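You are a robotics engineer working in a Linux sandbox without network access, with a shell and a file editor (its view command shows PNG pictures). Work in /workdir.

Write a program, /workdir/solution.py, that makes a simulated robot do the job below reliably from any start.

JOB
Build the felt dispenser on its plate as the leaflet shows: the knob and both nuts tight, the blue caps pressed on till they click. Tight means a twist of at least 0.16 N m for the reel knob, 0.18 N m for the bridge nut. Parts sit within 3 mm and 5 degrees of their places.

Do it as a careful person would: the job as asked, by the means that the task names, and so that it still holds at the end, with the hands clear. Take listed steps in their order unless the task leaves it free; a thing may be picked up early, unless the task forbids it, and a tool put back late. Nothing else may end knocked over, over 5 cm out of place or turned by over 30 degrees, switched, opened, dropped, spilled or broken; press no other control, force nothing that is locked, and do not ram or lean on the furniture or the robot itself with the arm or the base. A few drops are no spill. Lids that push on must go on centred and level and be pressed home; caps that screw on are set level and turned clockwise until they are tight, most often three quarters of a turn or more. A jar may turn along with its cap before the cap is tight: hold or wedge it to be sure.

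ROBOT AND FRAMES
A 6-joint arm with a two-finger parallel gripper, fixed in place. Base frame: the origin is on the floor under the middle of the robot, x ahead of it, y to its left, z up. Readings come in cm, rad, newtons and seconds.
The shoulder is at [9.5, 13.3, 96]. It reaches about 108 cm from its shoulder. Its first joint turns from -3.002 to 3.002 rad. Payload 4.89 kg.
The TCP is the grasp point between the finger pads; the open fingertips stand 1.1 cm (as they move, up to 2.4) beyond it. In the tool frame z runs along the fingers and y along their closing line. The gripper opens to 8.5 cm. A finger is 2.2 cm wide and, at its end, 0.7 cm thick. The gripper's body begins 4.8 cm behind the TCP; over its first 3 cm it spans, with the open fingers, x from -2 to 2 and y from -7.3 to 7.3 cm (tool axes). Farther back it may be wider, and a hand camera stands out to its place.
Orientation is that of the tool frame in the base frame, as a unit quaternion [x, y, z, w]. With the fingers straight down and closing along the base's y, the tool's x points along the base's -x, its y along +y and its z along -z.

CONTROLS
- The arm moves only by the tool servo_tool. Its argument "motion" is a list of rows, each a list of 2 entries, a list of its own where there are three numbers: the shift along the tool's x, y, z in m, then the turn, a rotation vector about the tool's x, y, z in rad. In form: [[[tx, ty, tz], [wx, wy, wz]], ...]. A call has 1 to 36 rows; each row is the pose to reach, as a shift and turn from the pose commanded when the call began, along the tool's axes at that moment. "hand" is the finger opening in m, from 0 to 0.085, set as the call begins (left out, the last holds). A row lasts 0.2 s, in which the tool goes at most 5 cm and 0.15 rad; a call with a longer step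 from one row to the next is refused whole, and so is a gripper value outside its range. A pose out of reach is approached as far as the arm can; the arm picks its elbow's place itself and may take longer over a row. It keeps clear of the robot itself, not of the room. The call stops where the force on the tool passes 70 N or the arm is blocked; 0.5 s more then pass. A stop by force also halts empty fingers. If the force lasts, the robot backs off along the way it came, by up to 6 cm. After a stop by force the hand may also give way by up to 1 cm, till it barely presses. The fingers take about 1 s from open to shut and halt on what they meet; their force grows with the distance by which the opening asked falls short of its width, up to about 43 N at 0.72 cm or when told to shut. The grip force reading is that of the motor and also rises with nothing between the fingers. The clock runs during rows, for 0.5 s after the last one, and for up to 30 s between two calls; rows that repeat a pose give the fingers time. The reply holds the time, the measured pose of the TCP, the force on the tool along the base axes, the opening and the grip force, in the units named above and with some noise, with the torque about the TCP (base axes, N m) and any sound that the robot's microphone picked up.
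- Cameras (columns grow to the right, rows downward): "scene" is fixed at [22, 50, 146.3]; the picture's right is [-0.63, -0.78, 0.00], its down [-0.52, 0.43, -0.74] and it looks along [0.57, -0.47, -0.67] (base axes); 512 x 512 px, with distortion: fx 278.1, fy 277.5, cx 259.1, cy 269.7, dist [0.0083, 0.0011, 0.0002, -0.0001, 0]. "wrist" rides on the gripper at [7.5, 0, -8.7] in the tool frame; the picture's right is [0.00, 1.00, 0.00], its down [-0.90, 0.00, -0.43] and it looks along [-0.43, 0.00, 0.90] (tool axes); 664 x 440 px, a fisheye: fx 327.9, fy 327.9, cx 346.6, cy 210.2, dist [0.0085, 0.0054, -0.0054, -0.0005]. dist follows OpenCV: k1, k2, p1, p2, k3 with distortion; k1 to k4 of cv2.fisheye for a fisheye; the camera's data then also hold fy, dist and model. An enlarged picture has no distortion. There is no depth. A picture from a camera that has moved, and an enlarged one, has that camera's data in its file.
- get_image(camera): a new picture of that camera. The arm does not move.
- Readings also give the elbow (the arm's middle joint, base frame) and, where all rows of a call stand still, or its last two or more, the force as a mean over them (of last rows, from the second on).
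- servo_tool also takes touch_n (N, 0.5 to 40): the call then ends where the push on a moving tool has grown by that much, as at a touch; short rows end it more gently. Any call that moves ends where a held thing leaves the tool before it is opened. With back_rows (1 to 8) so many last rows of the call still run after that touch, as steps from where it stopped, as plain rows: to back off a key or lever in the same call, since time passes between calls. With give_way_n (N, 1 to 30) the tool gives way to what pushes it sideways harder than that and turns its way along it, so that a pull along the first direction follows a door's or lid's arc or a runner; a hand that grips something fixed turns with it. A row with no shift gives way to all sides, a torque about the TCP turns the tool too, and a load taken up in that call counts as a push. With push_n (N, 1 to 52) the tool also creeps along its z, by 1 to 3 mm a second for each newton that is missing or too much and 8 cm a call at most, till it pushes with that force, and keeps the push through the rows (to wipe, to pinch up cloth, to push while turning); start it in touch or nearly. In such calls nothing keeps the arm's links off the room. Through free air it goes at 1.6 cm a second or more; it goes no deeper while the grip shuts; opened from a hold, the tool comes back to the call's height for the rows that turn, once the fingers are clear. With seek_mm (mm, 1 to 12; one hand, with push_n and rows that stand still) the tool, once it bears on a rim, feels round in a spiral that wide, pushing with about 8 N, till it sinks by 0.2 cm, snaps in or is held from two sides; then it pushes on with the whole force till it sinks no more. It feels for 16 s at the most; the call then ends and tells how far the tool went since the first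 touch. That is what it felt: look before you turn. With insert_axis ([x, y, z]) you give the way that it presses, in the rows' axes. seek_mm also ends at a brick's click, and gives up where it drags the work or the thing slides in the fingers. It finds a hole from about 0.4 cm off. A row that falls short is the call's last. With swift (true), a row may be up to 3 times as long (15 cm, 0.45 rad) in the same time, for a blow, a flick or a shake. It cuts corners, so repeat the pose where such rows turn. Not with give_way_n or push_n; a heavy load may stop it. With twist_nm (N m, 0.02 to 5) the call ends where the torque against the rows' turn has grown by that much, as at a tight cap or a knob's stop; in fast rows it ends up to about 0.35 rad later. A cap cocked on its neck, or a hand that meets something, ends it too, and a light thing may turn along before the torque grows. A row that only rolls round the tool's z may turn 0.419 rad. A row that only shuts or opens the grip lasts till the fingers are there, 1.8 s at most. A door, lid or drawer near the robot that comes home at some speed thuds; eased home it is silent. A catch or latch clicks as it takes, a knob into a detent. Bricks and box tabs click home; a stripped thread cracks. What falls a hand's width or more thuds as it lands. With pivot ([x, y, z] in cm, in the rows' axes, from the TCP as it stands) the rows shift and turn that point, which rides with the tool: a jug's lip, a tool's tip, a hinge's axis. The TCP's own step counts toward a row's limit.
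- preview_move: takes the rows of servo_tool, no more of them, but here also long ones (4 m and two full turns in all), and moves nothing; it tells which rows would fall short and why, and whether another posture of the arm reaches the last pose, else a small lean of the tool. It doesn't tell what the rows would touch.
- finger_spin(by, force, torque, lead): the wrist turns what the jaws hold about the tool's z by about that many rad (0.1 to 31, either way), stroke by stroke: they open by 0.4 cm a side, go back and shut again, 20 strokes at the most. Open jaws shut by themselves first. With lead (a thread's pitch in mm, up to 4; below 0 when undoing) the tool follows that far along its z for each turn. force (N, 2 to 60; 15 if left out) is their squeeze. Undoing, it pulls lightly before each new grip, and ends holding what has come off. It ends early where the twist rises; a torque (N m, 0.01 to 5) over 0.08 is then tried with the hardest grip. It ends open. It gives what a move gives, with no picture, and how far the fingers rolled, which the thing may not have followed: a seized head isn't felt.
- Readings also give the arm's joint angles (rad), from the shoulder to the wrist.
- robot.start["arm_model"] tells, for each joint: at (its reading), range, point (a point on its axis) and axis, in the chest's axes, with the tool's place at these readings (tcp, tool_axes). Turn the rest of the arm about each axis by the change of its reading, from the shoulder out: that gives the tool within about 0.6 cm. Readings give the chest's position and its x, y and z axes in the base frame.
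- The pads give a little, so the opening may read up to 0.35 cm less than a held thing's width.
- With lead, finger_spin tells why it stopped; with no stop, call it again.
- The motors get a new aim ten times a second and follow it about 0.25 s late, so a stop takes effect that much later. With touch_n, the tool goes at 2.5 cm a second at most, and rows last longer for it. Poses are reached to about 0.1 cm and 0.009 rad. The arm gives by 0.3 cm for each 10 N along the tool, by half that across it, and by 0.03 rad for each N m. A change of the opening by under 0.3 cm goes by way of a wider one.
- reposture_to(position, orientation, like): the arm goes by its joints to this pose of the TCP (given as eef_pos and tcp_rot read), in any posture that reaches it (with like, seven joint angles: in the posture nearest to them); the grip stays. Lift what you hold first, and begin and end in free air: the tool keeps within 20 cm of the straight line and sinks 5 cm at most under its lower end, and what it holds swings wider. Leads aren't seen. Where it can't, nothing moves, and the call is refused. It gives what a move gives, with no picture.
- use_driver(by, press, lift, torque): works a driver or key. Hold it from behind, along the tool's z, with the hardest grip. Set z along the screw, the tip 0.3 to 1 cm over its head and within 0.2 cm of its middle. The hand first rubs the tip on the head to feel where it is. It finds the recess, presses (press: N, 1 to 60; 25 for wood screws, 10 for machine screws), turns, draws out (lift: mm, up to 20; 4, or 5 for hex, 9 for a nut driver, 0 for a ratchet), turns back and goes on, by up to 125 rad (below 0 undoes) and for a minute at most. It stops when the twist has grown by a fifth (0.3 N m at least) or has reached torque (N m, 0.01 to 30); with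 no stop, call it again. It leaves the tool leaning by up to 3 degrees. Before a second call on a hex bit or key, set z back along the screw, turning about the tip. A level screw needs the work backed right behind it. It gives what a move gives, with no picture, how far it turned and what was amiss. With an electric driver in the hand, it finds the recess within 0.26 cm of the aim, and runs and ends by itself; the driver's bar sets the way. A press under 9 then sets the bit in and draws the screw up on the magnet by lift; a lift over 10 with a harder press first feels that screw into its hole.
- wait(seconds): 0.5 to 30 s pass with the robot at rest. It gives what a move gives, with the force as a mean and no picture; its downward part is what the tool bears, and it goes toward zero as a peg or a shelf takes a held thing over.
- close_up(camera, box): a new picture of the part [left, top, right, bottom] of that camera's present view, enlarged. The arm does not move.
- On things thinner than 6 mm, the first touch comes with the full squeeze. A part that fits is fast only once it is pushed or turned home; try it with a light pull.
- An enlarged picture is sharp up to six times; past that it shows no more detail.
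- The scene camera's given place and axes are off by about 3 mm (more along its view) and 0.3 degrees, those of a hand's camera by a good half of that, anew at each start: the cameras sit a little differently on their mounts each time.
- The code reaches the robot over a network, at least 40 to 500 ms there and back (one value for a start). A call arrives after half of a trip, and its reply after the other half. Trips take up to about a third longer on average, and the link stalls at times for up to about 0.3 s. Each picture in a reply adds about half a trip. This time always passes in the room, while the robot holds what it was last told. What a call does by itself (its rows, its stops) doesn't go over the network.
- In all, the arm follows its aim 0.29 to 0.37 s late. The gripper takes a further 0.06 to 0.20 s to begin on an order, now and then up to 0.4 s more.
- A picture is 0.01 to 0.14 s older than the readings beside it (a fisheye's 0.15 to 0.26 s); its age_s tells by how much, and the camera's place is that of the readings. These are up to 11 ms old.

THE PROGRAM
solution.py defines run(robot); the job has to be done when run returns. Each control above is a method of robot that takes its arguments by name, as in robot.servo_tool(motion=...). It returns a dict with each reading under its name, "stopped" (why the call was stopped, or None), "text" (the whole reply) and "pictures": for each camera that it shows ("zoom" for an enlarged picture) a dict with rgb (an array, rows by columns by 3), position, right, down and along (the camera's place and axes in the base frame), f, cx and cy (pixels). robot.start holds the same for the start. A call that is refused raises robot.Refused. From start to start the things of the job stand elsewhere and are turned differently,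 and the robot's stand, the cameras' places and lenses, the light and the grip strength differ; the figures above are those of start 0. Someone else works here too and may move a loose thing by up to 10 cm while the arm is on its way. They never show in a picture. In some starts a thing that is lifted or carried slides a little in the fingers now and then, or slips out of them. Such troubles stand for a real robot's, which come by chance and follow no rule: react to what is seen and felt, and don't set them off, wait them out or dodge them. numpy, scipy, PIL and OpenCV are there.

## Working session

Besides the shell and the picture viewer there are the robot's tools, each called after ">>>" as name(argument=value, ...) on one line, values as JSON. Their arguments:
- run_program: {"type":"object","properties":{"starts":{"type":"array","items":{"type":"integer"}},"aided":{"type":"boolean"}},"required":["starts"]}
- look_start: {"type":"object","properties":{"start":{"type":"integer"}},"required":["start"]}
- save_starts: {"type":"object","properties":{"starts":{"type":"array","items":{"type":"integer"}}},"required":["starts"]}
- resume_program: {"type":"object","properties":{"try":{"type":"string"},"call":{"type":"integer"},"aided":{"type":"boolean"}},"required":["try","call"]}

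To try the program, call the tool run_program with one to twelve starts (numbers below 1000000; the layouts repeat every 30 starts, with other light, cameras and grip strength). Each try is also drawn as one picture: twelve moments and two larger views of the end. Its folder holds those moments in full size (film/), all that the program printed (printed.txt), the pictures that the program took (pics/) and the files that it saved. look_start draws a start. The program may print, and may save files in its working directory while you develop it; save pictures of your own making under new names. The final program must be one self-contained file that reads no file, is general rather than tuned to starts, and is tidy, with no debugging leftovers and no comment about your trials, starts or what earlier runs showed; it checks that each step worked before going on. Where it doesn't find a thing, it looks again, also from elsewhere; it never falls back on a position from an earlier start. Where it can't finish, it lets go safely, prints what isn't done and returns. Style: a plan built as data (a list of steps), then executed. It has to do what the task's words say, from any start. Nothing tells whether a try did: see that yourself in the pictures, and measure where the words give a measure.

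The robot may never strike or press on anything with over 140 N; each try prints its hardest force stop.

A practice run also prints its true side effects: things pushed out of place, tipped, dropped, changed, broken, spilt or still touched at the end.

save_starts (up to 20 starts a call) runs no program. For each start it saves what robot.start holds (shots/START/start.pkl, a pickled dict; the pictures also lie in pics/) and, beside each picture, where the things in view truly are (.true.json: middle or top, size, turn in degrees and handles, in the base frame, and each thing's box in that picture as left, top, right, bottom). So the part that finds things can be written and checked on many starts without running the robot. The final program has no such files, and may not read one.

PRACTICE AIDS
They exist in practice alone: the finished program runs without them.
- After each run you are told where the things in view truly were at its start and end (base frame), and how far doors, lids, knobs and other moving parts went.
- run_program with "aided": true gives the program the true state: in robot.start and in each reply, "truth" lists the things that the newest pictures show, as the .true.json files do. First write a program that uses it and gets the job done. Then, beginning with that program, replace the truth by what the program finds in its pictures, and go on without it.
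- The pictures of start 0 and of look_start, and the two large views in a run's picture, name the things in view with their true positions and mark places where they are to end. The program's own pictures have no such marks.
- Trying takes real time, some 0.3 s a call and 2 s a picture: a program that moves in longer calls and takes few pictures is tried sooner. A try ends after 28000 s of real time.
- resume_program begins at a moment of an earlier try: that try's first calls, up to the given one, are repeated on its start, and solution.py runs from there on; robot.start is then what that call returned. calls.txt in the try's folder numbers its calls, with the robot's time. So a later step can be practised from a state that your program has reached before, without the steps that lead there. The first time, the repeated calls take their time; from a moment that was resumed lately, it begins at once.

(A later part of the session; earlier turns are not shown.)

```bash
cd /workdir && cat src/60_cell.py src/70_plan.py
```

```text
# --------------------------------------------------------------------------
# The work cell: what stands where, and how the hand gets about
# --------------------------------------------------------------------------

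class Unfinished(Exception):
    """The job cannot be carried on."""


class Lost(Exception):
    """The part has left the fingers."""


SURVEY_STATIONS = [(-42, -3), (-42, 20), (-14, 20), (14, 20), (42, 20), (42, -3), (14, -3), (-14, -3)]
# Looks at the plate: place along it, distance, heading against the bench's, pitch.
PLATE_LOOKS = [(0, 42, 0, 0), (-6, 20, 0, 0), (-2, 28, -1.3, 0.3), (8, 22, -1.3, 0),
               (6, 22, 0, 0.4), (3, 28, 1.3, 0.3), (4, 24, 2.1, 0)]
# Looks at a part: heading against the bench's, pitch.
PART_LOOKS = [(0, 0), (-1.0, 0.3), (1.0, 0.3), (0, -0.45), (-2.1, 0.2), (2.1, 0.2), (0, -0.7)]
SURE, FAINT = 0.6, 0.42  # scores of sightings


class Cell:
    def __init__(self, arm):
        self.arm = arm
        self.plate = None
        self.fixed = np.zeros((0, 3))
        self.loose = []
        self.built = []

    @property
    def level(self):
        return self.plate.p[2] - PLATE_ABOVE_BENCH

    def explore(self):
        """Finds the plate, the leaflet and the parts, and calibrates the hand camera."""
        arm = self.arm
        self.plate = self.find_plate_roughly()
        self.heading = wrap(self.plate.yaw + np.pi / 2)
        self.frame = self.plate.shifted([0, 0, -PLATE_ABOVE_BENCH])
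        pictures = [self.survey_view(self.frame([*at, 0])).picture for at in SURVEY_STATIONS]
        self.bench = BenchMap([View(picture) for picture in pictures], self.frame)
        leaflet = self.bench.leaflet()
        DBG("leaflet", leaflet and self.frame.inv()(leaflet.p).round(1), leaflet and round(wrap(leaflet.yaw - self.frame.yaw), 2))
        self.leaflet = leaflet_points(leaflet) if leaflet else np.zeros((0, 3))
        self.fixed = np.vstack([skin(plate_solids(self.plate)), self.leaflet])
        self.measure_plate()
        self.fixed = np.vstack([skin(plate_solids(self.plate)), self.leaflet])
        for picture in pictures:
            self.take_in(View(picture, arm.mount), forget=False)
        DBG("loose", [(s.kind.name, round(s.score, 2)) for s in self.loose])

    def find_plate_roughly(self):
        """Tries the scene camera, then the hand camera from several places."""
        arm = self.arm
        view = View(arm.robot.start["pictures"]["scene"])
        middle = find_bench(view)
        facing = bearing(arm.tcp.p if middle is None else middle)
        for turn in (None, 0.0, 0.5, -0.5, 1.0, -1.0):
            if turn is not None:
                point = rot_z(facing + turn) @ [65, 0, BENCH_HEIGHT_GUESS]
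                self.travel(arm.viewpoint(point, 50, facing + turn), opening=8.5)
                view = arm.wide_view()
                middle = find_bench(view)
            plate = None if middle is None else find_plate(view, middle)
            if plate:
                return plate if plate.R[:2, 1] @ plate.p[:2] > 0 else plate.nudged([0, 0, 0, 0, 0, np.pi])
        raise Unfinished("the plate was not found")

    def measure_plate(self):
        arm, pictures = self.arm, []
        for along, distance, turn, pitch in PLATE_LOOKS:
            point = self.frame([along, 0, PLATE_ABOVE_BENCH + 1.5])
            self.travel(arm.viewpoint(point, distance, self.heading + turn, pitch))
            pictures.append(arm.close_view(point, 0.45 * distance).picture)
            if len(pictures) == 1:
                rough = find_plate(View(pictures[0]), self.plate.p) or self.plate
                fits = [fit_plate(pictures, rough.nudged([0, 0, 0, 0, 0, flip]), arm.mount,
                                  (0.8, 0.4, 0.2, 0.1), False) for flip in (0, np.pi)]
                self.plate = max(fits, key=lambda fit: fit[2])[0]
        self.plate, arm.mount, share = fit_plate(pictures, self.plate, arm.mount, (0.2, 0.1, 0.05, 0.03), True)
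        DBG("plate", self.plate.p.round(3), round(self.plate.yaw, 4), arm.mount.p.round(3), Rotation.from_matrix(arm.mount.R).as_rotvec().round(4), round(share, 2))
        if share < 0.55:
            raise Unfinished("the plate's posts could not be made out")

    def obstacles(self, without=None):
        things = self.built + [thing for thing in self.loose if not (without and overlap(thing, without))]
        return np.vstack([self.fixed, skin([solid for thing in things for solid in thing.solids])])

    def route(self, goal, boxes, step, extra):
        """Poses that lead up, across and down to a goal, only as high as the things on the way demand."""
        start, reach, points = self.arm.tcp, self.arm.reach, self.obstacles()
        if len(points):
            floor = self.level + max([1.0] + [thing.kind.height for thing in self.loose]) + 0.8
        else:
            floor = BENCH_HEIGHT_GUESS + LEAFLET_HEIGHT + 6
        way, heights = [start] + between(start, goal, step / 2, 0.065), []
        for pose in way:
            lowest = (hand_corners(boxes) @ pose.R[2]).min()
            height = max(floor - lowest, min(start.p[2], goal.p[2]))
            while clearance(reach.limited(Pose([*pose.p[:2], height], pose.R)), boxes, points) < 1.2:
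                height += 0.5
            heights.append(height + extra)
        apart = abs(np.arange(len(way))[:, None] - np.arange(len(way)))
        heights = (np.array(heights) - np.maximum(apart - 2, 0) * 0.45 * step).max(1)
        heights = np.maximum(heights, np.maximum(start.p[2] - apart[0] * 0.45 * step,
                                                 goal.p[2] - apart[-1] * 0.45 * step))
        way = [Pose([*pose.p[:2], height], pose.R) for pose, height in zip(way, heights)]
        rising = way[:1] * 2 if way[0].p[2] > start.p[2] + 0.1 else []
        sinking = [way[-1], goal] if way[-1].p[2] > goal.p[2] + 0.1 else []
        return rising, way[2:-1:2] + way[-1:] + sinking

    def travel(self, goal, load=None, opening=None):
        """Goes to a pose; `load` is what the hand holds."""
        arm, step = self.arm, 3.0 if load else 4.2
        boxes = np.vstack([hand_boxes(arm.opening), hand_boxes(arm.opening if opening is None else opening)])
        if load:
            shape = load.pose(np.vstack(load.kind.solids))
            boxes = np.vstack([boxes, (shape[:, 0].min(), shape[:, 0].max(), 0,
                                       abs(shape[:, 1]).max(), shape[:, 2].max())])
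        for extra in (0, 8):
            rising, across = self.route(goal, boxes, step, extra)
            if rising and opening is not None and opening > arm.opening + 0.2:
                arm.move(*rising, rest=0)
                rising = []
            arm.move(*rising, *across, step=1.05 * step, opening=opening)
            if load and not arm.holds(load.width):
                raise Lost
            if not arm.reply["stopped"]:
                return
        raise Unfinished("the arm's way is blocked")

    def view_from(self, pose, point, radius):
        self.travel(pose, opening=8.5)
        return self.arm.close_view(point, radius)

    def survey_view(self, point, turn=0.0):
        return self.view_from(self.arm.viewpoint(point, 45, self.heading + turn), point, 19)

    def viewpoints(self, thing, distance):
        """Tool poses from which to look at a part, each with how clear its sight is."""
        points = self.obstacles(without=thing)
        poses = [self.arm.viewpoint(thing.middle, distance, self.heading + turn, pitch) for turn, pitch in PART_LOOKS]
        free = [pose for pose in poses if clearance(pose, hand_boxes(8.5), points) > 1.5
                and self.arm.reach.spare(pose) > 0 and abs(wrist_turn(pose)) < WRIST_RANGE]
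        return [(sight(thing, pose, points), pose) for pose in free]

    def known_solids(self, loose):
        """The plate's posts and feet, the parts built in, and these loose ones."""
        return plate_solids(self.plate)[1:] + [solid for thing in self.built + loose for solid in thing.solids]

    def wanted(self):
        done = [thing.kind for thing in self.built]
        return [kind for kind in KINDS if done.count(kind) < sum(step.kind is kind for step in PLAN)]

    def take_in(self, view, forget=True):
        """Brings the list of loose parts up to date with a picture; gives those that it shows."""
        colour = bench_colour(view)
        if colour is None:
            return []
        hidden = self.known_solids([thing for thing in self.loose if not thing.standing]) + plate_solids(self.plate)[:1]
        colours = Colours(view, colour, hidden)
        found = []
        for kind in self.wanted():
            for seen in colours.find(kind, self.level):
                if seen.score > 0.25 and self.bench.depth_inside(seen.pose.p) > 0:
                    pose, share = fit_part([view], kind, seen.pose, resting_freedom(kind, seen.pose),
                                           (0.15, 0.07, 0.04), hidden)
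                    if share > (0.42 if seen.score > 0.6 else 0.62):
                        found.append(Sighting(kind, pose, share * seen.score**0.25))
        found = distinct(found)
        if forget:
            def in_sight(thing):
                uv = view.project(np.vstack(thing.solids))
                return view.inside(uv, 8).all() and sample(colours.known, uv).mean() > 0.8
            kept = [old for old in self.loose if not in_sight(old) and not any(overlap(old, new) for new in found)]
            self.loose = found + kept
        else:
            self.loose = distinct(self.loose + found)
        return found

    def note(self, thing):
        self.loose = [thing] + [other for other in self.loose if not overlap(thing, other)]
        return thing

    def find(self, kind):
        """A fresh sighting of a loose part of this kind."""
        near = self.frame.p
        for old in sorted((thing for thing in self.loose if thing.kind is kind), key=lambda s: -s.score):
            seen, near = self.look_again(old), old.middle
            if seen:
                return seen
        DBG("lost", kind.name)
        seen = self.search(kind, near)
        if not seen:
            raise Unfinished(f"no {kind.name} was found")
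        return seen

    def look_again(self, old):
        """The part that was last seen so, as it is now; or None."""
        looks = self.viewpoints(old, 32)
        if looks and old.standing and abs(old.pose.p[2] - self.level) < 0.5:
            view = self.view_from(max(looks, key=lambda look: look[0])[1], old.middle, 12.5)
            seen = [thing for thing in self.take_in(view) if thing.kind is old.kind]
            if seen:
                return min(seen, key=lambda thing: np.linalg.norm(thing.middle - old.middle))
        self.loose = [thing for thing in self.loose if thing is not old]
        seen = self.examine(old)
        return self.note(seen) if seen.score > FAINT else None

    def examine(self, rough):
        """Looks closely at a spot from two sides, for a part in any position."""
        def worth(pair):
            eyes = [unit(pose(CAMERA_ON_TOOL.p) - rough.middle) for _, pose in pair]
            return pair[0][0] + pair[1][0] + 2 * min(np.linalg.norm(eyes[0] - eyes[1]), 0.7)

        pair = max(itertools.combinations(self.viewpoints(rough, 26), 2), key=worth, default=None)
        if pair is None:
            return rough._replace(score=0.0)
        views = [self.view_from(pose, rough.middle, max(rough.kind.radius + 3, 7)) for _, pose in pair]
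        others = [thing for thing in self.loose if thing.score > SURE and not overlap(thing, rough)]
        levels = [self.level] + [self.plate.p[2]] * self.over_plate(rough.middle, 2.0)
        seen = fit_fallen(views, rough.kind, [np.r_[rough.middle[:2], z] for z in levels], self.known_solids(others))
        DBG(" examined", rough.kind.name, self.plate.inv()(rough.middle).round(1), round(rough.score, 2), "->", self.plate.inv()(seen.middle).round(1), "tilt %.2f" % seen.pose.tilt, round(seen.score, 2))
        return seen

    def over_plate(self, point, margin):
        return bool(np.all(abs(self.plate.inv()(point)[:2]) < np.array(PLATE_HALF) + margin))

    def suspects(self, view, kind):
        """Spots in a survey picture where a part of this kind may be."""
        standing = [thing._replace(score=thing.score + 0.3) for thing in self.take_in(view) if thing.kind is kind]
        others = [thing for thing in self.loose if thing.score > SURE and thing.kind is not kind]
        outlines = Outlines(view, kind, self.known_solids(others) + [self.leaflet] * bool(len(self.leaflet)))
        spots = [self.plate([x, y, 0]) for x in (-11.4, -3.8, 3.8, 11.4) for y in (-5.5, 0, 5.5)]
        spots += [spot for spot in self.bench_spots(7.0) if not self.over_plate(spot, -4.0)]
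        return standing + [guess for spot in spots if view.inside(view.project(spot), -20)
                           for guess in outlines.guesses(spot, 4.0, False)[:1] if guess.score > 0.25]

    def bench_spots(self, pitch):
        every = int(pitch / BenchMap.CELL)
        spots = self.bench.points[::every, ::every].reshape(-1, 3) * [1, 1, 0] + up(self.level)
        return np.array([spot for spot in spots if self.bench.depth_inside(spot) > -2])

    def search(self, kind, near):
        """Finds one more part of this kind, be it fallen, first near a point and then all over; or None."""
        ruled_out = [thing for thing in self.loose if thing.kind is kind]
        stations = [self.frame([*at, 0]) for at in SURVEY_STATIONS]
        best = Sighting(kind, self.frame, 0.0)
        for places, turn in (([np.r_[near[:2], self.level]], 0.0), (stations, 0.0), (stations, 1.3), (stations, -1.3)):
            suspects = [thing for place in places for thing in self.suspects(self.survey_view(place, turn), kind)]
            fresh = [thing for thing in distinct(suspects) if not any(overlap(thing, other) for other in ruled_out)]
            for suspect in fresh[:2 + len(places)]:
                ruled_out.append(suspect)
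                best = max(best, self.examine(suspect), key=lambda thing: thing.score)
                if best.score > SURE:
                    break
            if best.score > (SURE if len(places) == 1 else FAINT):
                return self.note(best._replace(score=2.0))
        return None

    def way_out(self, thing):
        """The level shift that frees a part which reaches under the plate."""
        shape = self.plate.inv()(np.vstack(thing.solids))
        depth = np.array(PLATE_HALF) + 0.3 - abs(shape[:, :2])
        under = depth[(depth > 0).all(1)]
        if not len(under) or shape[(depth > 0).all(1), 2].max() > -0.7:
            return np.zeros(3)
        axis = under.max(0).argmin()
        return self.plate.R[:, axis] * np.sign(shape[:, axis].mean()) * (under[:, axis].max() + 0.5)


def sight(thing, tool, points):
    """From 0 to 1: how wide of obstacle points the hand camera's line of sight to a part runs."""
    ray, offsets = unit(tool(CAMERA_ON_TOOL.p) - thing.middle), points - thing.middle
    wide = np.linalg.norm(np.cross(offsets[offsets @ ray > 1.0], ray), axis=1).min(initial=9.0)
    return min(wide / (min(thing.kind.radius, 1.5) + 0.3), 1.0)


def resting_freedom(kind, pose):
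    """How a part may shift and turn, in its own axes, while it rests as it does."""
    vertical = abs(pose.R[2]).round()
    return np.r_[0.3 * (1 - vertical), 0.3 * vertical * [1, 1, kind.period > 0]]


def overlap(a, b):
    reach = max(min(thing.kind.radius, 2.0 if thing.kind.period > 2 else 9) for thing in (a, b))
    return np.linalg.norm((a.middle - b.middle)[:2]) < reach + 0.5


def distinct(sightings):
    """Of sightings that claim the same spot, the best."""
    kept = []
    for sighting in sorted(sightings, key=lambda s: -s.score):
        if not any(overlap(sighting, other) for other in kept):
            kept.append(sighting)
    return kept
# --------------------------------------------------------------------------
# The plan
# --------------------------------------------------------------------------

# panel: of the leaflet; place: on the plate; seat: height of the part's foot there; entry: height
# at which it meets its post; turn: its direction on the plate; finish: what makes it fast;
# torque: the twist (N m) that it is screwed to.
Step = namedtuple("Step", "panel kind place seat entry turn finish torque", defaults=(None, None, None))


def onto(panel, kind, post, seat, **more):
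    return Step(panel, kind, POSTS[post].at, seat, POSTS[post].height, **more)


PLAN = [
    onto(2, RATCHET, "spindle", 0.0),
    onto(3, PAWL, "pawl pin", 0.0, turn=np.radians(162.8)),
    onto(4, FLANGE, "spindle", 2.0),
    onto(5, FELT, "spindle", 2.3),
    onto(6, FLANGE, "spindle", 4.6),
    onto(7, KNOB, "spindle", 7.2, finish="screw", torque=0.235),
    onto(8, PINCH, "front axle", 1.9),
    onto(8, KNURLED, "rear axle", 1.9),
    onto(9, SPACER, "rear stud", 0.0),
    onto(9, SPACER, "front stud", 0.0),
    Step(10, BAR, (5.5, 0.0), 5.0, POSTS["rear stud"].height, turn=np.pi / 2),
    onto(11, NUT, "rear stud", 6.2, finish="screw", torque=0.245),
    onto(11, NUT, "front stud", 6.2, finish="screw", torque=0.245),
    onto(12, GUIDE, "rear guide axle", 1.9),
    onto(12, GUIDE, "right guide axle", 1.9),
    onto(13, CAP, "rear guide axle", 5.0, finish="press"),
    onto(13, CAP, "right guide axle", 5.0, finish="press"),
]


# --------------------------------------------------------------------------
# Grips
# --------------------------------------------------------------------------

FINGER_GAP = 1.2
# The hand clears the bench between these pitches, which lie a quarter turn apart.
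PITCH_LIMITS = (0.6 - np.pi / 2, 0.6)

# width: what the fingers close on; gap: how much wider they stand before; heading, pitch: of the
# tool; along, rise: of the pads from their usual place; turning: whether it is to stand the part up.
Grip = namedtuple("Grip", "width heading pitch along rise gap turning", defaults=(0.0, 0.0, 0.0, FINGER_GAP, False))
Held = namedtuple("Held", "kind pose width")


def standoff(kind):
    return kind.height - kind.tips + 3.5


def finger_room(width, gap=FINGER_GAP):
    """The boxes that the hand fills from open to shut."""
    return np.vstack([hand_boxes(width)[:4], hand_boxes(width + gap)])


def grip_pose(thing, grip):
    """The tool's pose for taking hold of a part; it leans along with a part that leans."""
    if thing.lying:
        return lying_grip_pose(thing, grip)
    pad = rot_z(grip.heading) @ [grip.along, 0, thing.kind.tips + grip.rise + 0.6 + 0.6 * abs(grip.pitch)]
    lean = rot_of(unit(np.cross(up(1), thing.pose.R[:, 2])) * thing.pose.tilt)
    return Pose(thing.pose.p, lean) * backed(tool_pose(pad, grip.heading, grip.pitch), tip_reach(grip.width) - 0.6)


def lying_grip_pose(thing, grip):
    """A grip whose fingertips clear the bench both now and after the part has been turned."""
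    kind, shape, ahead = thing.kind, np.vstack(thing.solids), rot_z(grip.heading)[:, 0]
    pad = thing.pose(up((kind.tips + kind.height) / 2)) if grip.width == kind.width else thing.middle
    tips = backed(tool_pose(pad + grip.along * ahead, grip.heading, grip.pitch), -0.9)
    for turn in (0, -np.sign(grip.pitch) * min(thing.pose.tilt, np.pi / 2) * grip.turning):
        way = np.sin(turn) * ahead + up(np.cos(turn))
        margin = kind.tips - 0.15 if way @ thing.pose.R[:, 2] > 0.7 else 0.25
        lowest = (shape @ way).min() + margin + 1.1 * abs(np.sin(grip.pitch + turn))
        tips = tips.shifted(max(lowest - tips.p @ way, 0) * way)
    return backed(tips, tip_reach(grip.width))


def fit_to_install(step, thing, grip):
    """Whether a part held so can go straight to its place."""
    off_centre = grip.along or grip.rise or not thing.standing
    return not (thing.lying or grip.pitch or abs(grip.along) > 3 or step.finish and off_centre)


def grip_choices(step, thing):
    """Ways to take a part: their costs, lowest first, the grips, and the headings that suit them."""
    kind, around, both = step.kind, np.arange(72) * np.pi / 36, np.array([0, np.pi])
    axis, flipped = bearing(thing.pose.R[:, 2]), thing.pose.tilt > 2.4
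    alongs = (0, -1.5, 1.5, -3, 3, -5.5, 5.5) if kind is BAR else (0, -0.5, 0.5)
    rises = {0, 0 if thing.lying else float(np.clip(kind.height - kind.tips - 1.0, 0, 0.8))}
    if thing.lying and not flipped:
        holds = [(kind.width, axis + both), (kind.height, axis + np.pi / 2 + both)]
    else:
        holds = [(kind.width, thing.pose.yaw + both if kind is BAR else around)]
    choices = []
    for (width, headings), *way in itertools.product(holds, (0, 0.12, 0.24, 0.36, 0.48, 0.6, -0.12, -0.24, -0.36, -0.48),
                                                     alongs, rises, (FINGER_GAP, 0.7)):
        grip = Grip(width, 0.0, *way)
        cost = (0.2 * (not fit_to_install(step, thing, grip)) + 0.25 * thing.lying + 0.4 * abs(grip.pitch)
                + 0.2 * grip.rise + 0.15 * abs(grip.along) / alongs[-1] + 0.3 * (FINGER_GAP - grip.gap))
        choices.append((cost, grip, headings))
    for pitch, gap in itertools.product(PITCH_LIMITS, (FINGER_GAP, 0.7)) if thing.lying else ():
        headings = around if flipped else axis + (both if kind.reversible else np.array([np.pi * (pitch > 0)]))
        choices.append((0.3 * (FINGER_GAP - gap), Grip(kind.width, 0.0, pitch, gap=gap, turning=True), headings))
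    return sorted(choices, key=lambda choice: choice[0])


def resting_pitch(held):
    """The tool's pitch at which the held part can be put down: upright if the hand allows, else lying."""
    x, y, z = held.pose.R[:, 2]
    pitch = np.arctan2(-x, -z) if abs(y) < 0.7 else 0.0
    while not PITCH_LIMITS[0] - 0.15 < pitch < PITCH_LIMITS[1] + 0.15:
        pitch -= np.sign(pitch) * np.pi / 2
    return float(np.clip(pitch, *PITCH_LIMITS))
```

```bash
cd /workdir && cat src/80_handler.py src/90_builder.py
```

```text
# --------------------------------------------------------------------------
# Taking, carrying and laying down parts
# --------------------------------------------------------------------------

class Handler:
    def __init__(self, robot):
        self.robot = robot
        self.arm = Arm(robot)
        self.cell = Cell(self.arm)
        self.held = None

    def seat_of(self, step):
        return self.cell.plate * Pose([*step.place, step.seat], rot_z(step.turn or 0.0))

    def best_placing(self, step, in_hand, points):
        """The roomiest tool pose that seats a part with this pose in the hand, and its rating."""
        seat, boxes = self.seat_of(step), finger_room(step.kind.width)
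        boxes = boxes[boxes[:, 2] > 0] if step.kind is RATCHET else boxes
        least_turn = -0.5 if step.finish == "screw" else -WRIST_RANGE
        turns = np.arange(0, 2 * np.pi - 0.01, np.pi / 36 if step.turn is None else step.kind.period)
        poses = [seat.nudged([0, 0, 0, 0, 0, turn]) * in_hand.inv() for turn in turns]
        rated = [(min(clearance(pose, boxes, points), 0.5)
                  - 0.1 * abs(wrap(heading_of(pose) - self.cell.heading)), pose)
                 for pose in poses if least_turn <= wrist_turn(pose) <= WRIST_RANGE]
        return max(rated, key=lambda r: r[0], default=(-9, None))

    def room_for(self, thing, grip, points):
        """How clear of other things the hand stays in a grip; 0 if the arm cannot take it up."""
        pose, boxes = grip_pose(thing, grip), finger_room(grip.width, grip.gap)
        if (abs(wrist_turn(pose)) > (WRIST_RANGE if grip.pitch > -0.5 else 1.7)
                or min(self.arm.reach.spare(pose.shifted(up(z))) for z in (0, 3)) < 0
                or pose(hand_corners(boxes))[:, 2].min() < self.cell.level + 0.12):
            return 0.0
        room = clearance(pose, boxes, points)
        if room > 0.1 and (grip.pitch or not thing.standing):
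            start = backed(pose, standoff(thing.kind))
            room = min([room] + [clearance(start.shifted(up(z)), boxes, points) for z in (2, 4, 6)])
        return room

    def plan_grip(self, step, thing, failed):
        """The plainest grip that leaves the hand room, unlike those that have failed; or None."""
        all_points = self.cell.obstacles(without=thing)
        points = all_points[np.hypot(*(all_points - thing.middle)[:, :2].T) < 35]
        best = (-9, None)
        for cost, way, headings in grip_choices(step, thing):
            if best[0] > 0.5 - cost:
                break
            for heading in headings:
                grip = way._replace(heading=heading)
                rating = 0.6 - cost - 0.03 * abs(wrap(heading - bearing(thing.middle)))
                rating -= 0.6 * sum(old.pitch == grip.pitch and abs(wrap(old.heading - heading)) < 0.3 for old in failed)
                if thing.kind is KNOB and thing.standing:
                    rating += 0.04 * np.cos(6 * (heading - thing.pose.yaw)) - 0.04
                room = self.room_for(thing, grip, points) if rating > best[0] else 0.0
                rating += min(room - 0.6, 0)
                if room > 0.1 and rating > best[0] and thing.kind is PAWL and fit_to_install(step, thing, grip):
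                    arm_in_sight = np.cos(heading - thing.pose.yaw) < -0.6
                    in_hand = grip_pose(thing, grip).inv() * thing.pose
                    rating += self.best_placing(step, in_hand, all_points)[0] - 0.6 + 0.25 * arm_in_sight
                if room > 0.1 and rating > best[0]:
                    best = (rating, grip)
        DBG("grip", thing.kind.name, self.cell.plate.inv()(thing.middle)[:2].round(1), round(best[0], 2), best[1] and np.round(best[1], 2), "" if thing.standing else "TILT %.1f" % thing.pose.tilt)
        return best[1]

    def take(self, thing, grip):
        """Takes hold of a loose part and draws it out; False if that did not work."""
        arm, cell, kind, goal = self.arm, self.cell, thing.kind, grip_pose(thing, grip)
        cell.travel(arm.reach.limited(backed(goal, standoff(kind))), opening=grip.width + grip.gap)
        seen = thing
        if sight(thing, arm.tcp, cell.obstacles(without=thing)) > 0.5:
            view = arm.close_view(thing.middle, max(kind.radius, kind.height / 2) + 1.2)
            seen = Sighting(kind, *fit_part([view], kind, thing.pose, resting_freedom(kind, thing.pose)))
            DBG(" near", (seen.middle - thing.middle)[:2].round(2), round(seen.score, 2))
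            if seen.score < (0.4 if thing.standing else 0.3):
                return False
        goal = seen.pose * thing.pose.inv() * goal
        if not self.close_on(seen, goal, grip):
            return False
        cell.loose = [other for other in cell.loose if other is not thing]
        out = cell.way_out(seen)
        if out.any():
            goal = goal.shifted(out + up(0.1))
            arm.move(goal, step=0.5, rest=0, touch_n=15)
        if grip.pitch or not thing.standing:
            arm.move(backed(goal, standoff(kind)), step=2.0, rest=0)
        self.check_hold()
        return True

    def close_on(self, thing, goal, grip):
        """Feels its way down to a grip and shuts the fingers; backs off if they meet something else."""
        arm, kind = self.arm, thing.kind
        if not arm.move(backed(goal, standoff(kind) - 2.5), goal, step=0.5, rest=1, touch_n=10)["stopped"]:
            arm.home_in(goal, 0.08, 2)
            arm.set_fingers(0)
            middle = arm.tcp.inv()(thing.middle)
            DBG(" closed", arm.opening, arm.reply["gripper_force"], middle.round(2), arm.force)
            if abs(arm.opening - grip.width) < 0.3:
                self.held = Held(kind, (arm.tcp.inv() * thing.pose).shifted([0, -middle[1], 0]), grip.width)
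                return True
            arm.set_fingers(max(grip.width + grip.gap, arm.opening + 0.4))
        DBG(" missed", (arm.tcp.p - goal.p).round(2))
        arm.move(backed(goal, standoff(kind)))
        return False

    def check_hold(self):
        if not self.arm.holds(self.held.width):
            raise Lost

    def look_at_held(self):
        """Measures how the part sits in the hand; False if it cannot be made out."""
        arm, (kind, in_hand, width) = self.arm, self.held
        view = arm.close_view((arm.tcp * in_hand)(up(kind.height / 2)), min(kind.radius, 4.5) + 1.2)
        freedom = [0.3, 0.3, 0.3, 0.05, 0.05, 0.3 * (kind.period > 0)]
        pose, share = fit_part([view], kind, arm.tcp * in_hand, freedom)
        if share < 0.8:
            pads = Pose(up(tip_reach(width) - 0.6))
            for x, z, turn in itertools.product((0, -0.4, 0.4), (0, -0.5, 0.5), (0, -0.12, 0.12)):
                start = arm.tcp * pads.nudged([x, 0, z, 0, turn, 0]) * pads.inv() * in_hand
                other, met = fit_part([view], kind, start, freedom)
                if met > share + 0.03:
                    pose, share = other, met
        seen = arm.tcp.inv() * pose
        DBG("   held", (seen.p - in_hand.p).round(2), np.degrees(Rotation.from_matrix(seen.R @ in_hand.R.T).as_rotvec()).round(1), round(share, 2), arm.opening)
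        if share < 0.55:
            return False
        self.held = self.held._replace(pose=seen)
        return True

    def let_go(self):
        arm, held = self.arm, self.held
        self.held = None
        arm.set_fingers(held.width + FINGER_GAP)
        arm.move(arm.tcp.shifted(up(standoff(held.kind))))

    def set_aside(self):
        """Puts the held part on a free spot of the bench, as near to upright as the grip allows."""
        arm, cell, held = self.arm, self.cell, self.held
        points, spots = cell.obstacles(), cell.bench_spots(2.0)
        room = np.minimum(cKDTree(points[:, :2]).query(spots[:, :2])[0],
                          [cell.bench.depth_inside(spot) - 4 for spot in spots])
        away = np.hypot(*(spots - arm.reach.base)[:, :2].T)
        rating = np.minimum(room - held.kind.radius, 5) - 0.05 * np.linalg.norm(spots - arm.tcp.p, axis=1)
        for spot in spots[np.argsort(-rating + 99 * ((away < 42) | (away > 84)))]:
            tool = tool_pose([0, 0, 0], bearing(spot), resting_pitch(held))
            part = Sighting(held.kind, resting(held.kind, tool.R @ held.pose.R, spot), 2.0)
            goal = part.pose * held.pose.inv()
            if arm.reach.spare(goal.shifted(up(4))) > 0 and clearance(goal, finger_room(held.width), points) > 1.0:
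                break
        else:
            raise Unfinished(f"there is no room to put the {held.kind.name} down")
        DBG(" aside", cell.plate.inv()(spot).round(1), round(resting_pitch(held), 2), "tilt %.2f" % part.pose.tilt)
        cell.travel(goal.shifted(up(1.5)), held)
        arm.move(goal.shifted(up(-1.0)), step=0.3, rest=0, touch_n=4)
        DBG(" laid", (arm.tcp.p - goal.p).round(2))
        self.let_go()
        cell.note(part)

    def fetch(self, step):
        """Ends with the step's part upright in the hand."""
        failed = []
        for _ in range(12):
            thing = self.cell.find(step.kind)
            grip = self.plan_grip(step, thing, failed)
            if grip is None:
                break
            if not self.take(thing, grip):
                failed.append(grip)
            elif fit_to_install(step, thing, grip):
                return
            else:
                self.set_aside()
                failed = []
        raise Unfinished(f"the {step.kind.name} could not be picked up")
# --------------------------------------------------------------------------
# Building
# --------------------------------------------------------------------------

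THREAD_PITCH_MM = 1.25
THREAD_LENGTH = 0.75
SEATED = 0.2


class Builder(Handler):
    def bring(self, step):
        """Brings the held part over its post; False if it sits too badly in the hand for that."""
        goal = self.best_placing(step, self.held.pose, self.cell.obstacles())[1]
        if goal is None:
            return False
        above = up(step.entry - step.seat)
        self.cell.travel(goal.shifted(above + up(1.0)), self.held)
        if not self.look_at_held() or (goal * self.held.pose).tilt > (0.04 if step.finish else 0.06):
            return False
        goal = self.aim(step).shifted(above + up(0.4))
        self.arm.move(goal, rest=1)
        self.arm.home_in(goal, 0.07, 2)
        DBG(" hover", round(heading_of(goal) - self.cell.heading, 2), (self.arm.tcp.p - goal.p).round(2))
        self.check_hold()
        return True

    def aim(self, step):
        """The tool's pose, turned as little as may be from the present one, that seats the held part."""
        held, seat, tool = self.held.pose, self.seat_of(step), self.arm.tcp
        part = tool * held
        turn = wrap(part.yaw - seat.yaw, step.kind.period) if step.turn is not None else 0.0
        goal = tool_pose(tool.p, heading_of(tool) - turn)
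        if (goal * held).tilt > 0.012:
            return Pose(seat.p, rot_z(part.yaw - turn)) * held.inv()
        return goal.shifted(seat.p - (goal * held).p)

    def lower(self, step):
        """Lowers the part over its post, feeling for the way where it is caught."""
        arm, goal = self.arm, self.aim(step)
        for spiral in (0, 2, 3, 4):
            if spiral:
                arm.follow([arm.tcp] * 10, push_n=10, seek_mm=spiral)
                DBG(" seek", (arm.tcp.p - goal.p).round(2), arm.force, TEXT(arm.reply))
            if not spiral or arm.tcp.p[2] - goal.p[2] > SEATED:
                arm.move(goal.shifted(up(-0.15)), step=0.35, rest=0, touch_n=14 if spiral else 10)
                DBG(" down", (arm.tcp.p - goal.p).round(2), arm.force, bool(arm.reply["stopped"]))
            self.check_hold()
            if SEATED < arm.tcp.p[2] - goal.p[2] < 1.0 and self.look_at_held():
                goal.p[2] = self.aim(step).p[2]
            if arm.tcp.p[2] - goal.p[2] < SEATED:
                return True
        return False

    def press(self, step):
        """Sets a cap on its axle and pushes, ever harder, until it clicks."""
        arm = self.arm
        arm.heard = ""
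        self.lower(step)
        for force in (20, 30, 42):
            if "snap" in arm.heard:
                break
            arm.follow([arm.tcp] * 8, push_n=force)
            DBG(" press", arm.force, TEXT(arm.reply))
            self.check_hold()
        return "snap" in arm.heard

    def start_thread(self, step):
        """Turns the part onto its thread under a light push, until it withstands a light pull."""
        arm, seat = self.arm, self.seat_of(step)

        def turned_by(angle):
            turns = np.linspace(0, angle, int(abs(angle) / 0.13) + 2)[1:]
            return [seat.nudged([0, 0, 0, 0, 0, turn]) * seat.inv() * arm.tcp for turn in turns]

        for _ in range(3):
            goal = self.aim(step)
            arm.move(goal, step=0.25, rest=0, touch_n=6)
            DBG(" touch", (arm.tcp.p - goal.p).round(2), arm.force)
            self.check_hold()
            angle = min(wrist_turn(arm.tcp) + WRIST_RANGE, 2.6)
            arm.follow(turned_by(-angle), push_n=6)
            DBG(" turn", round(angle, 2), round(arm.tcp.p[2] - goal.p[2], 2), arm.force, TEXT(arm.reply))
            self.check_hold()
            low = arm.tcp
            arm.move(low.shifted(up(0.55)), step=0.3, rest=2)
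            DBG(" pull", round(arm.tcp.p[2] - low.p[2], 2), arm.force)
            self.check_hold()
            if arm.tcp.p[2] - low.p[2] < 0.12:
                return True
            arm.follow(turned_by(angle))
        return False

    def screw(self, step):
        """Screws a part down until it is tight."""
        arm, kind = self.arm, step.kind
        if not self.start_thread(step):
            return False
        arm.set_fingers(kind.width + FINGER_GAP)
        rolled = 2.0
        for _ in range(6):
            left = max(THREAD_LENGTH - rolled / (2 * np.pi) * THREAD_PITCH_MM / 10, 0)
            part = Sighting(kind, self.seat_of(step).shifted(up(left)), 1.0)
            arm.home_in(grip_pose(part, Grip(kind.width, heading_of(arm.tcp))), 0.07, 2)
            reply = arm.note(self.robot.finger_spin(by=30, torque=step.torque, lead=THREAD_PITCH_MM, force=15))
            DBG(" spin", (arm.tcp.p - grip_pose(part, Grip(kind.width, 0)).p + up(left)).round(2), arm.opening, TEXT(reply))
            self.check_hold()
            rolled += reply["fingers rolled"]
            if reply["stopped"]:
                felt = re.search(r"at about ([\d.]+) N m", reply["stopped"])
                if "torque asked for" in reply["stopped"] or felt and float(felt[1]) >= 0.88 * step.torque:
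                    return True
        return False

    def inspect(self, step, from_here):
        """The step's part as it is seen on its post, or None."""
        arm, cell, kind, seat = self.arm, self.cell, step.kind, self.seat_of(step)
        middle = seat(up(kind.height / 2))
        rises = np.arange(0, step.entry - step.seat + 0.3, 0.4)
        turns = {KNOB.name: np.arange(4) * np.pi / 12, PAWL.name: (0, -0.15, 0.15)}.get(kind.name, (0,))
        best = Sighting(kind, seat, 0.0)
        for side in (None, 0.0, -1.2, 1.2)[not from_here:]:
            if side is not None:
                cell.travel(arm.viewpoint(middle, 22, cell.heading + side), opening=8.5)
            view = arm.close_view(middle, min(kind.radius, 5) + 1.2 + (side is not None) * rises[-1] / 3)
            for rise, turn in itertools.product(rises, turns):
                pose, share = fit_part([view], kind, seat.nudged([0, 0, rise, 0, 0, turn]),
                                       [0.04, 0.04, 0.3, 0, 0, 0.3 * (kind.period > 0)])
                if share > best.score and -SEATED - 0.1 < pose.p[2] - seat.p[2] < rise + 0.5:
                    best = Sighting(kind, pose, share)
                if best.score > 0.8:
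                    break
            DBG(" check", (seat.inv() * best.pose).p.round(2), round(np.degrees(wrap(best.pose.yaw - seat.yaw)), 1), round(best.score, 2))
            if best.score > (0.55 if self.in_place(step, best) else 0.7):
                break
        return best if best.score > (0.45 if self.in_place(step, best) else 0.55) else None

    def in_place(self, step, thing):
        miss = self.seat_of(step).inv() * thing.pose
        return miss.p[2] < SEATED + 0.05 and (step.turn is None or abs(wrap(miss.yaw, step.kind.period)) < 0.035)

    def retake(self, step, thing):
        """Takes hold again of a part that is on its post but not yet right."""
        kind, seat = step.kind, self.seat_of(step)
        grip = Grip(kind.width, seat.yaw + np.pi)
        in_hand = grip_pose(Sighting(kind, seat, 1.0), grip).inv() * seat
        goal = self.best_placing(step, in_hand, self.cell.obstacles())[1].shifted(up(thing.pose.p[2] - seat.p[2]))
        self.cell.built.append(thing)
        self.cell.travel(backed(goal, standoff(kind)), opening=grip.width + grip.gap)
        self.cell.built.pop()
        return self.close_on(thing, goal, grip)

    def attempt(self, step, on_post):
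        """One try at getting the step's part in place and fast; True if it felt so."""
        if on_post:
            if not self.retake(step, on_post):
                return False
        else:
            self.fetch(step)
            for _ in range(3):
                if self.bring(step):
                    break
                self.set_aside()
                self.fetch(step)
            else:
                raise Unfinished(f"the {step.kind.name} could not be held straight")
        done = {None: self.lower, "screw": self.screw, "press": self.press}[step.finish](step)
        DBG(" done", done)
        self.let_go()
        return done

    def carry_out(self, step):
        on_post = None
        for _ in range(6):
            try:
                done = self.attempt(step, on_post)
            except Lost:
                DBG(" LOST at", self.cell.frame.inv()(self.arm.tcp.p).round(1), self.arm.opening, TEXT(self.arm.reply))
                done, self.held = False, None
            last_place = self.arm.tcp.p
            on_post = self.inspect(step, done)
            if not on_post:
                self.cell.search(step.kind, last_place)
            elif self.in_place(step, on_post) and (done or not step.finish):
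                self.cell.built.append(on_post._replace(pose=self.seat_of(step)))
                return
        raise Unfinished(f"the {step.kind.name} could not be put in its place")

    def withdraw(self):
        """Lays down what is still held, and lifts the hand clear."""
        arm = self.arm
        if self.held:
            try:
                entry = max(post.height for post in POSTS.values())
                arm.move(arm.tcp.shifted(up(entry)), step=0.5, touch_n=10)
                self.set_aside()
            except (Lost, Unfinished):
                arm.set_fingers(arm.opening + FINGER_GAP)
        arm.move(arm.tcp.shifted(up(12)))


def run(robot):
    builder = Builder(robot)
    try:
        builder.cell.explore()
        for step in PLAN:
            SNAP(builder)
            builder.carry_out(step)
        print("The felt dispenser is built.")
    except (Unfinished, robot.Refused) as reason:
        DBG("Unfinished", reason)
        left = PLAN[len(builder.cell.built):]
        print(f"Stopped: {reason}. Not done:", ", ".join(f"{step.kind.name} (panel {step.panel})" for step in left))
    builder.withdraw()
```

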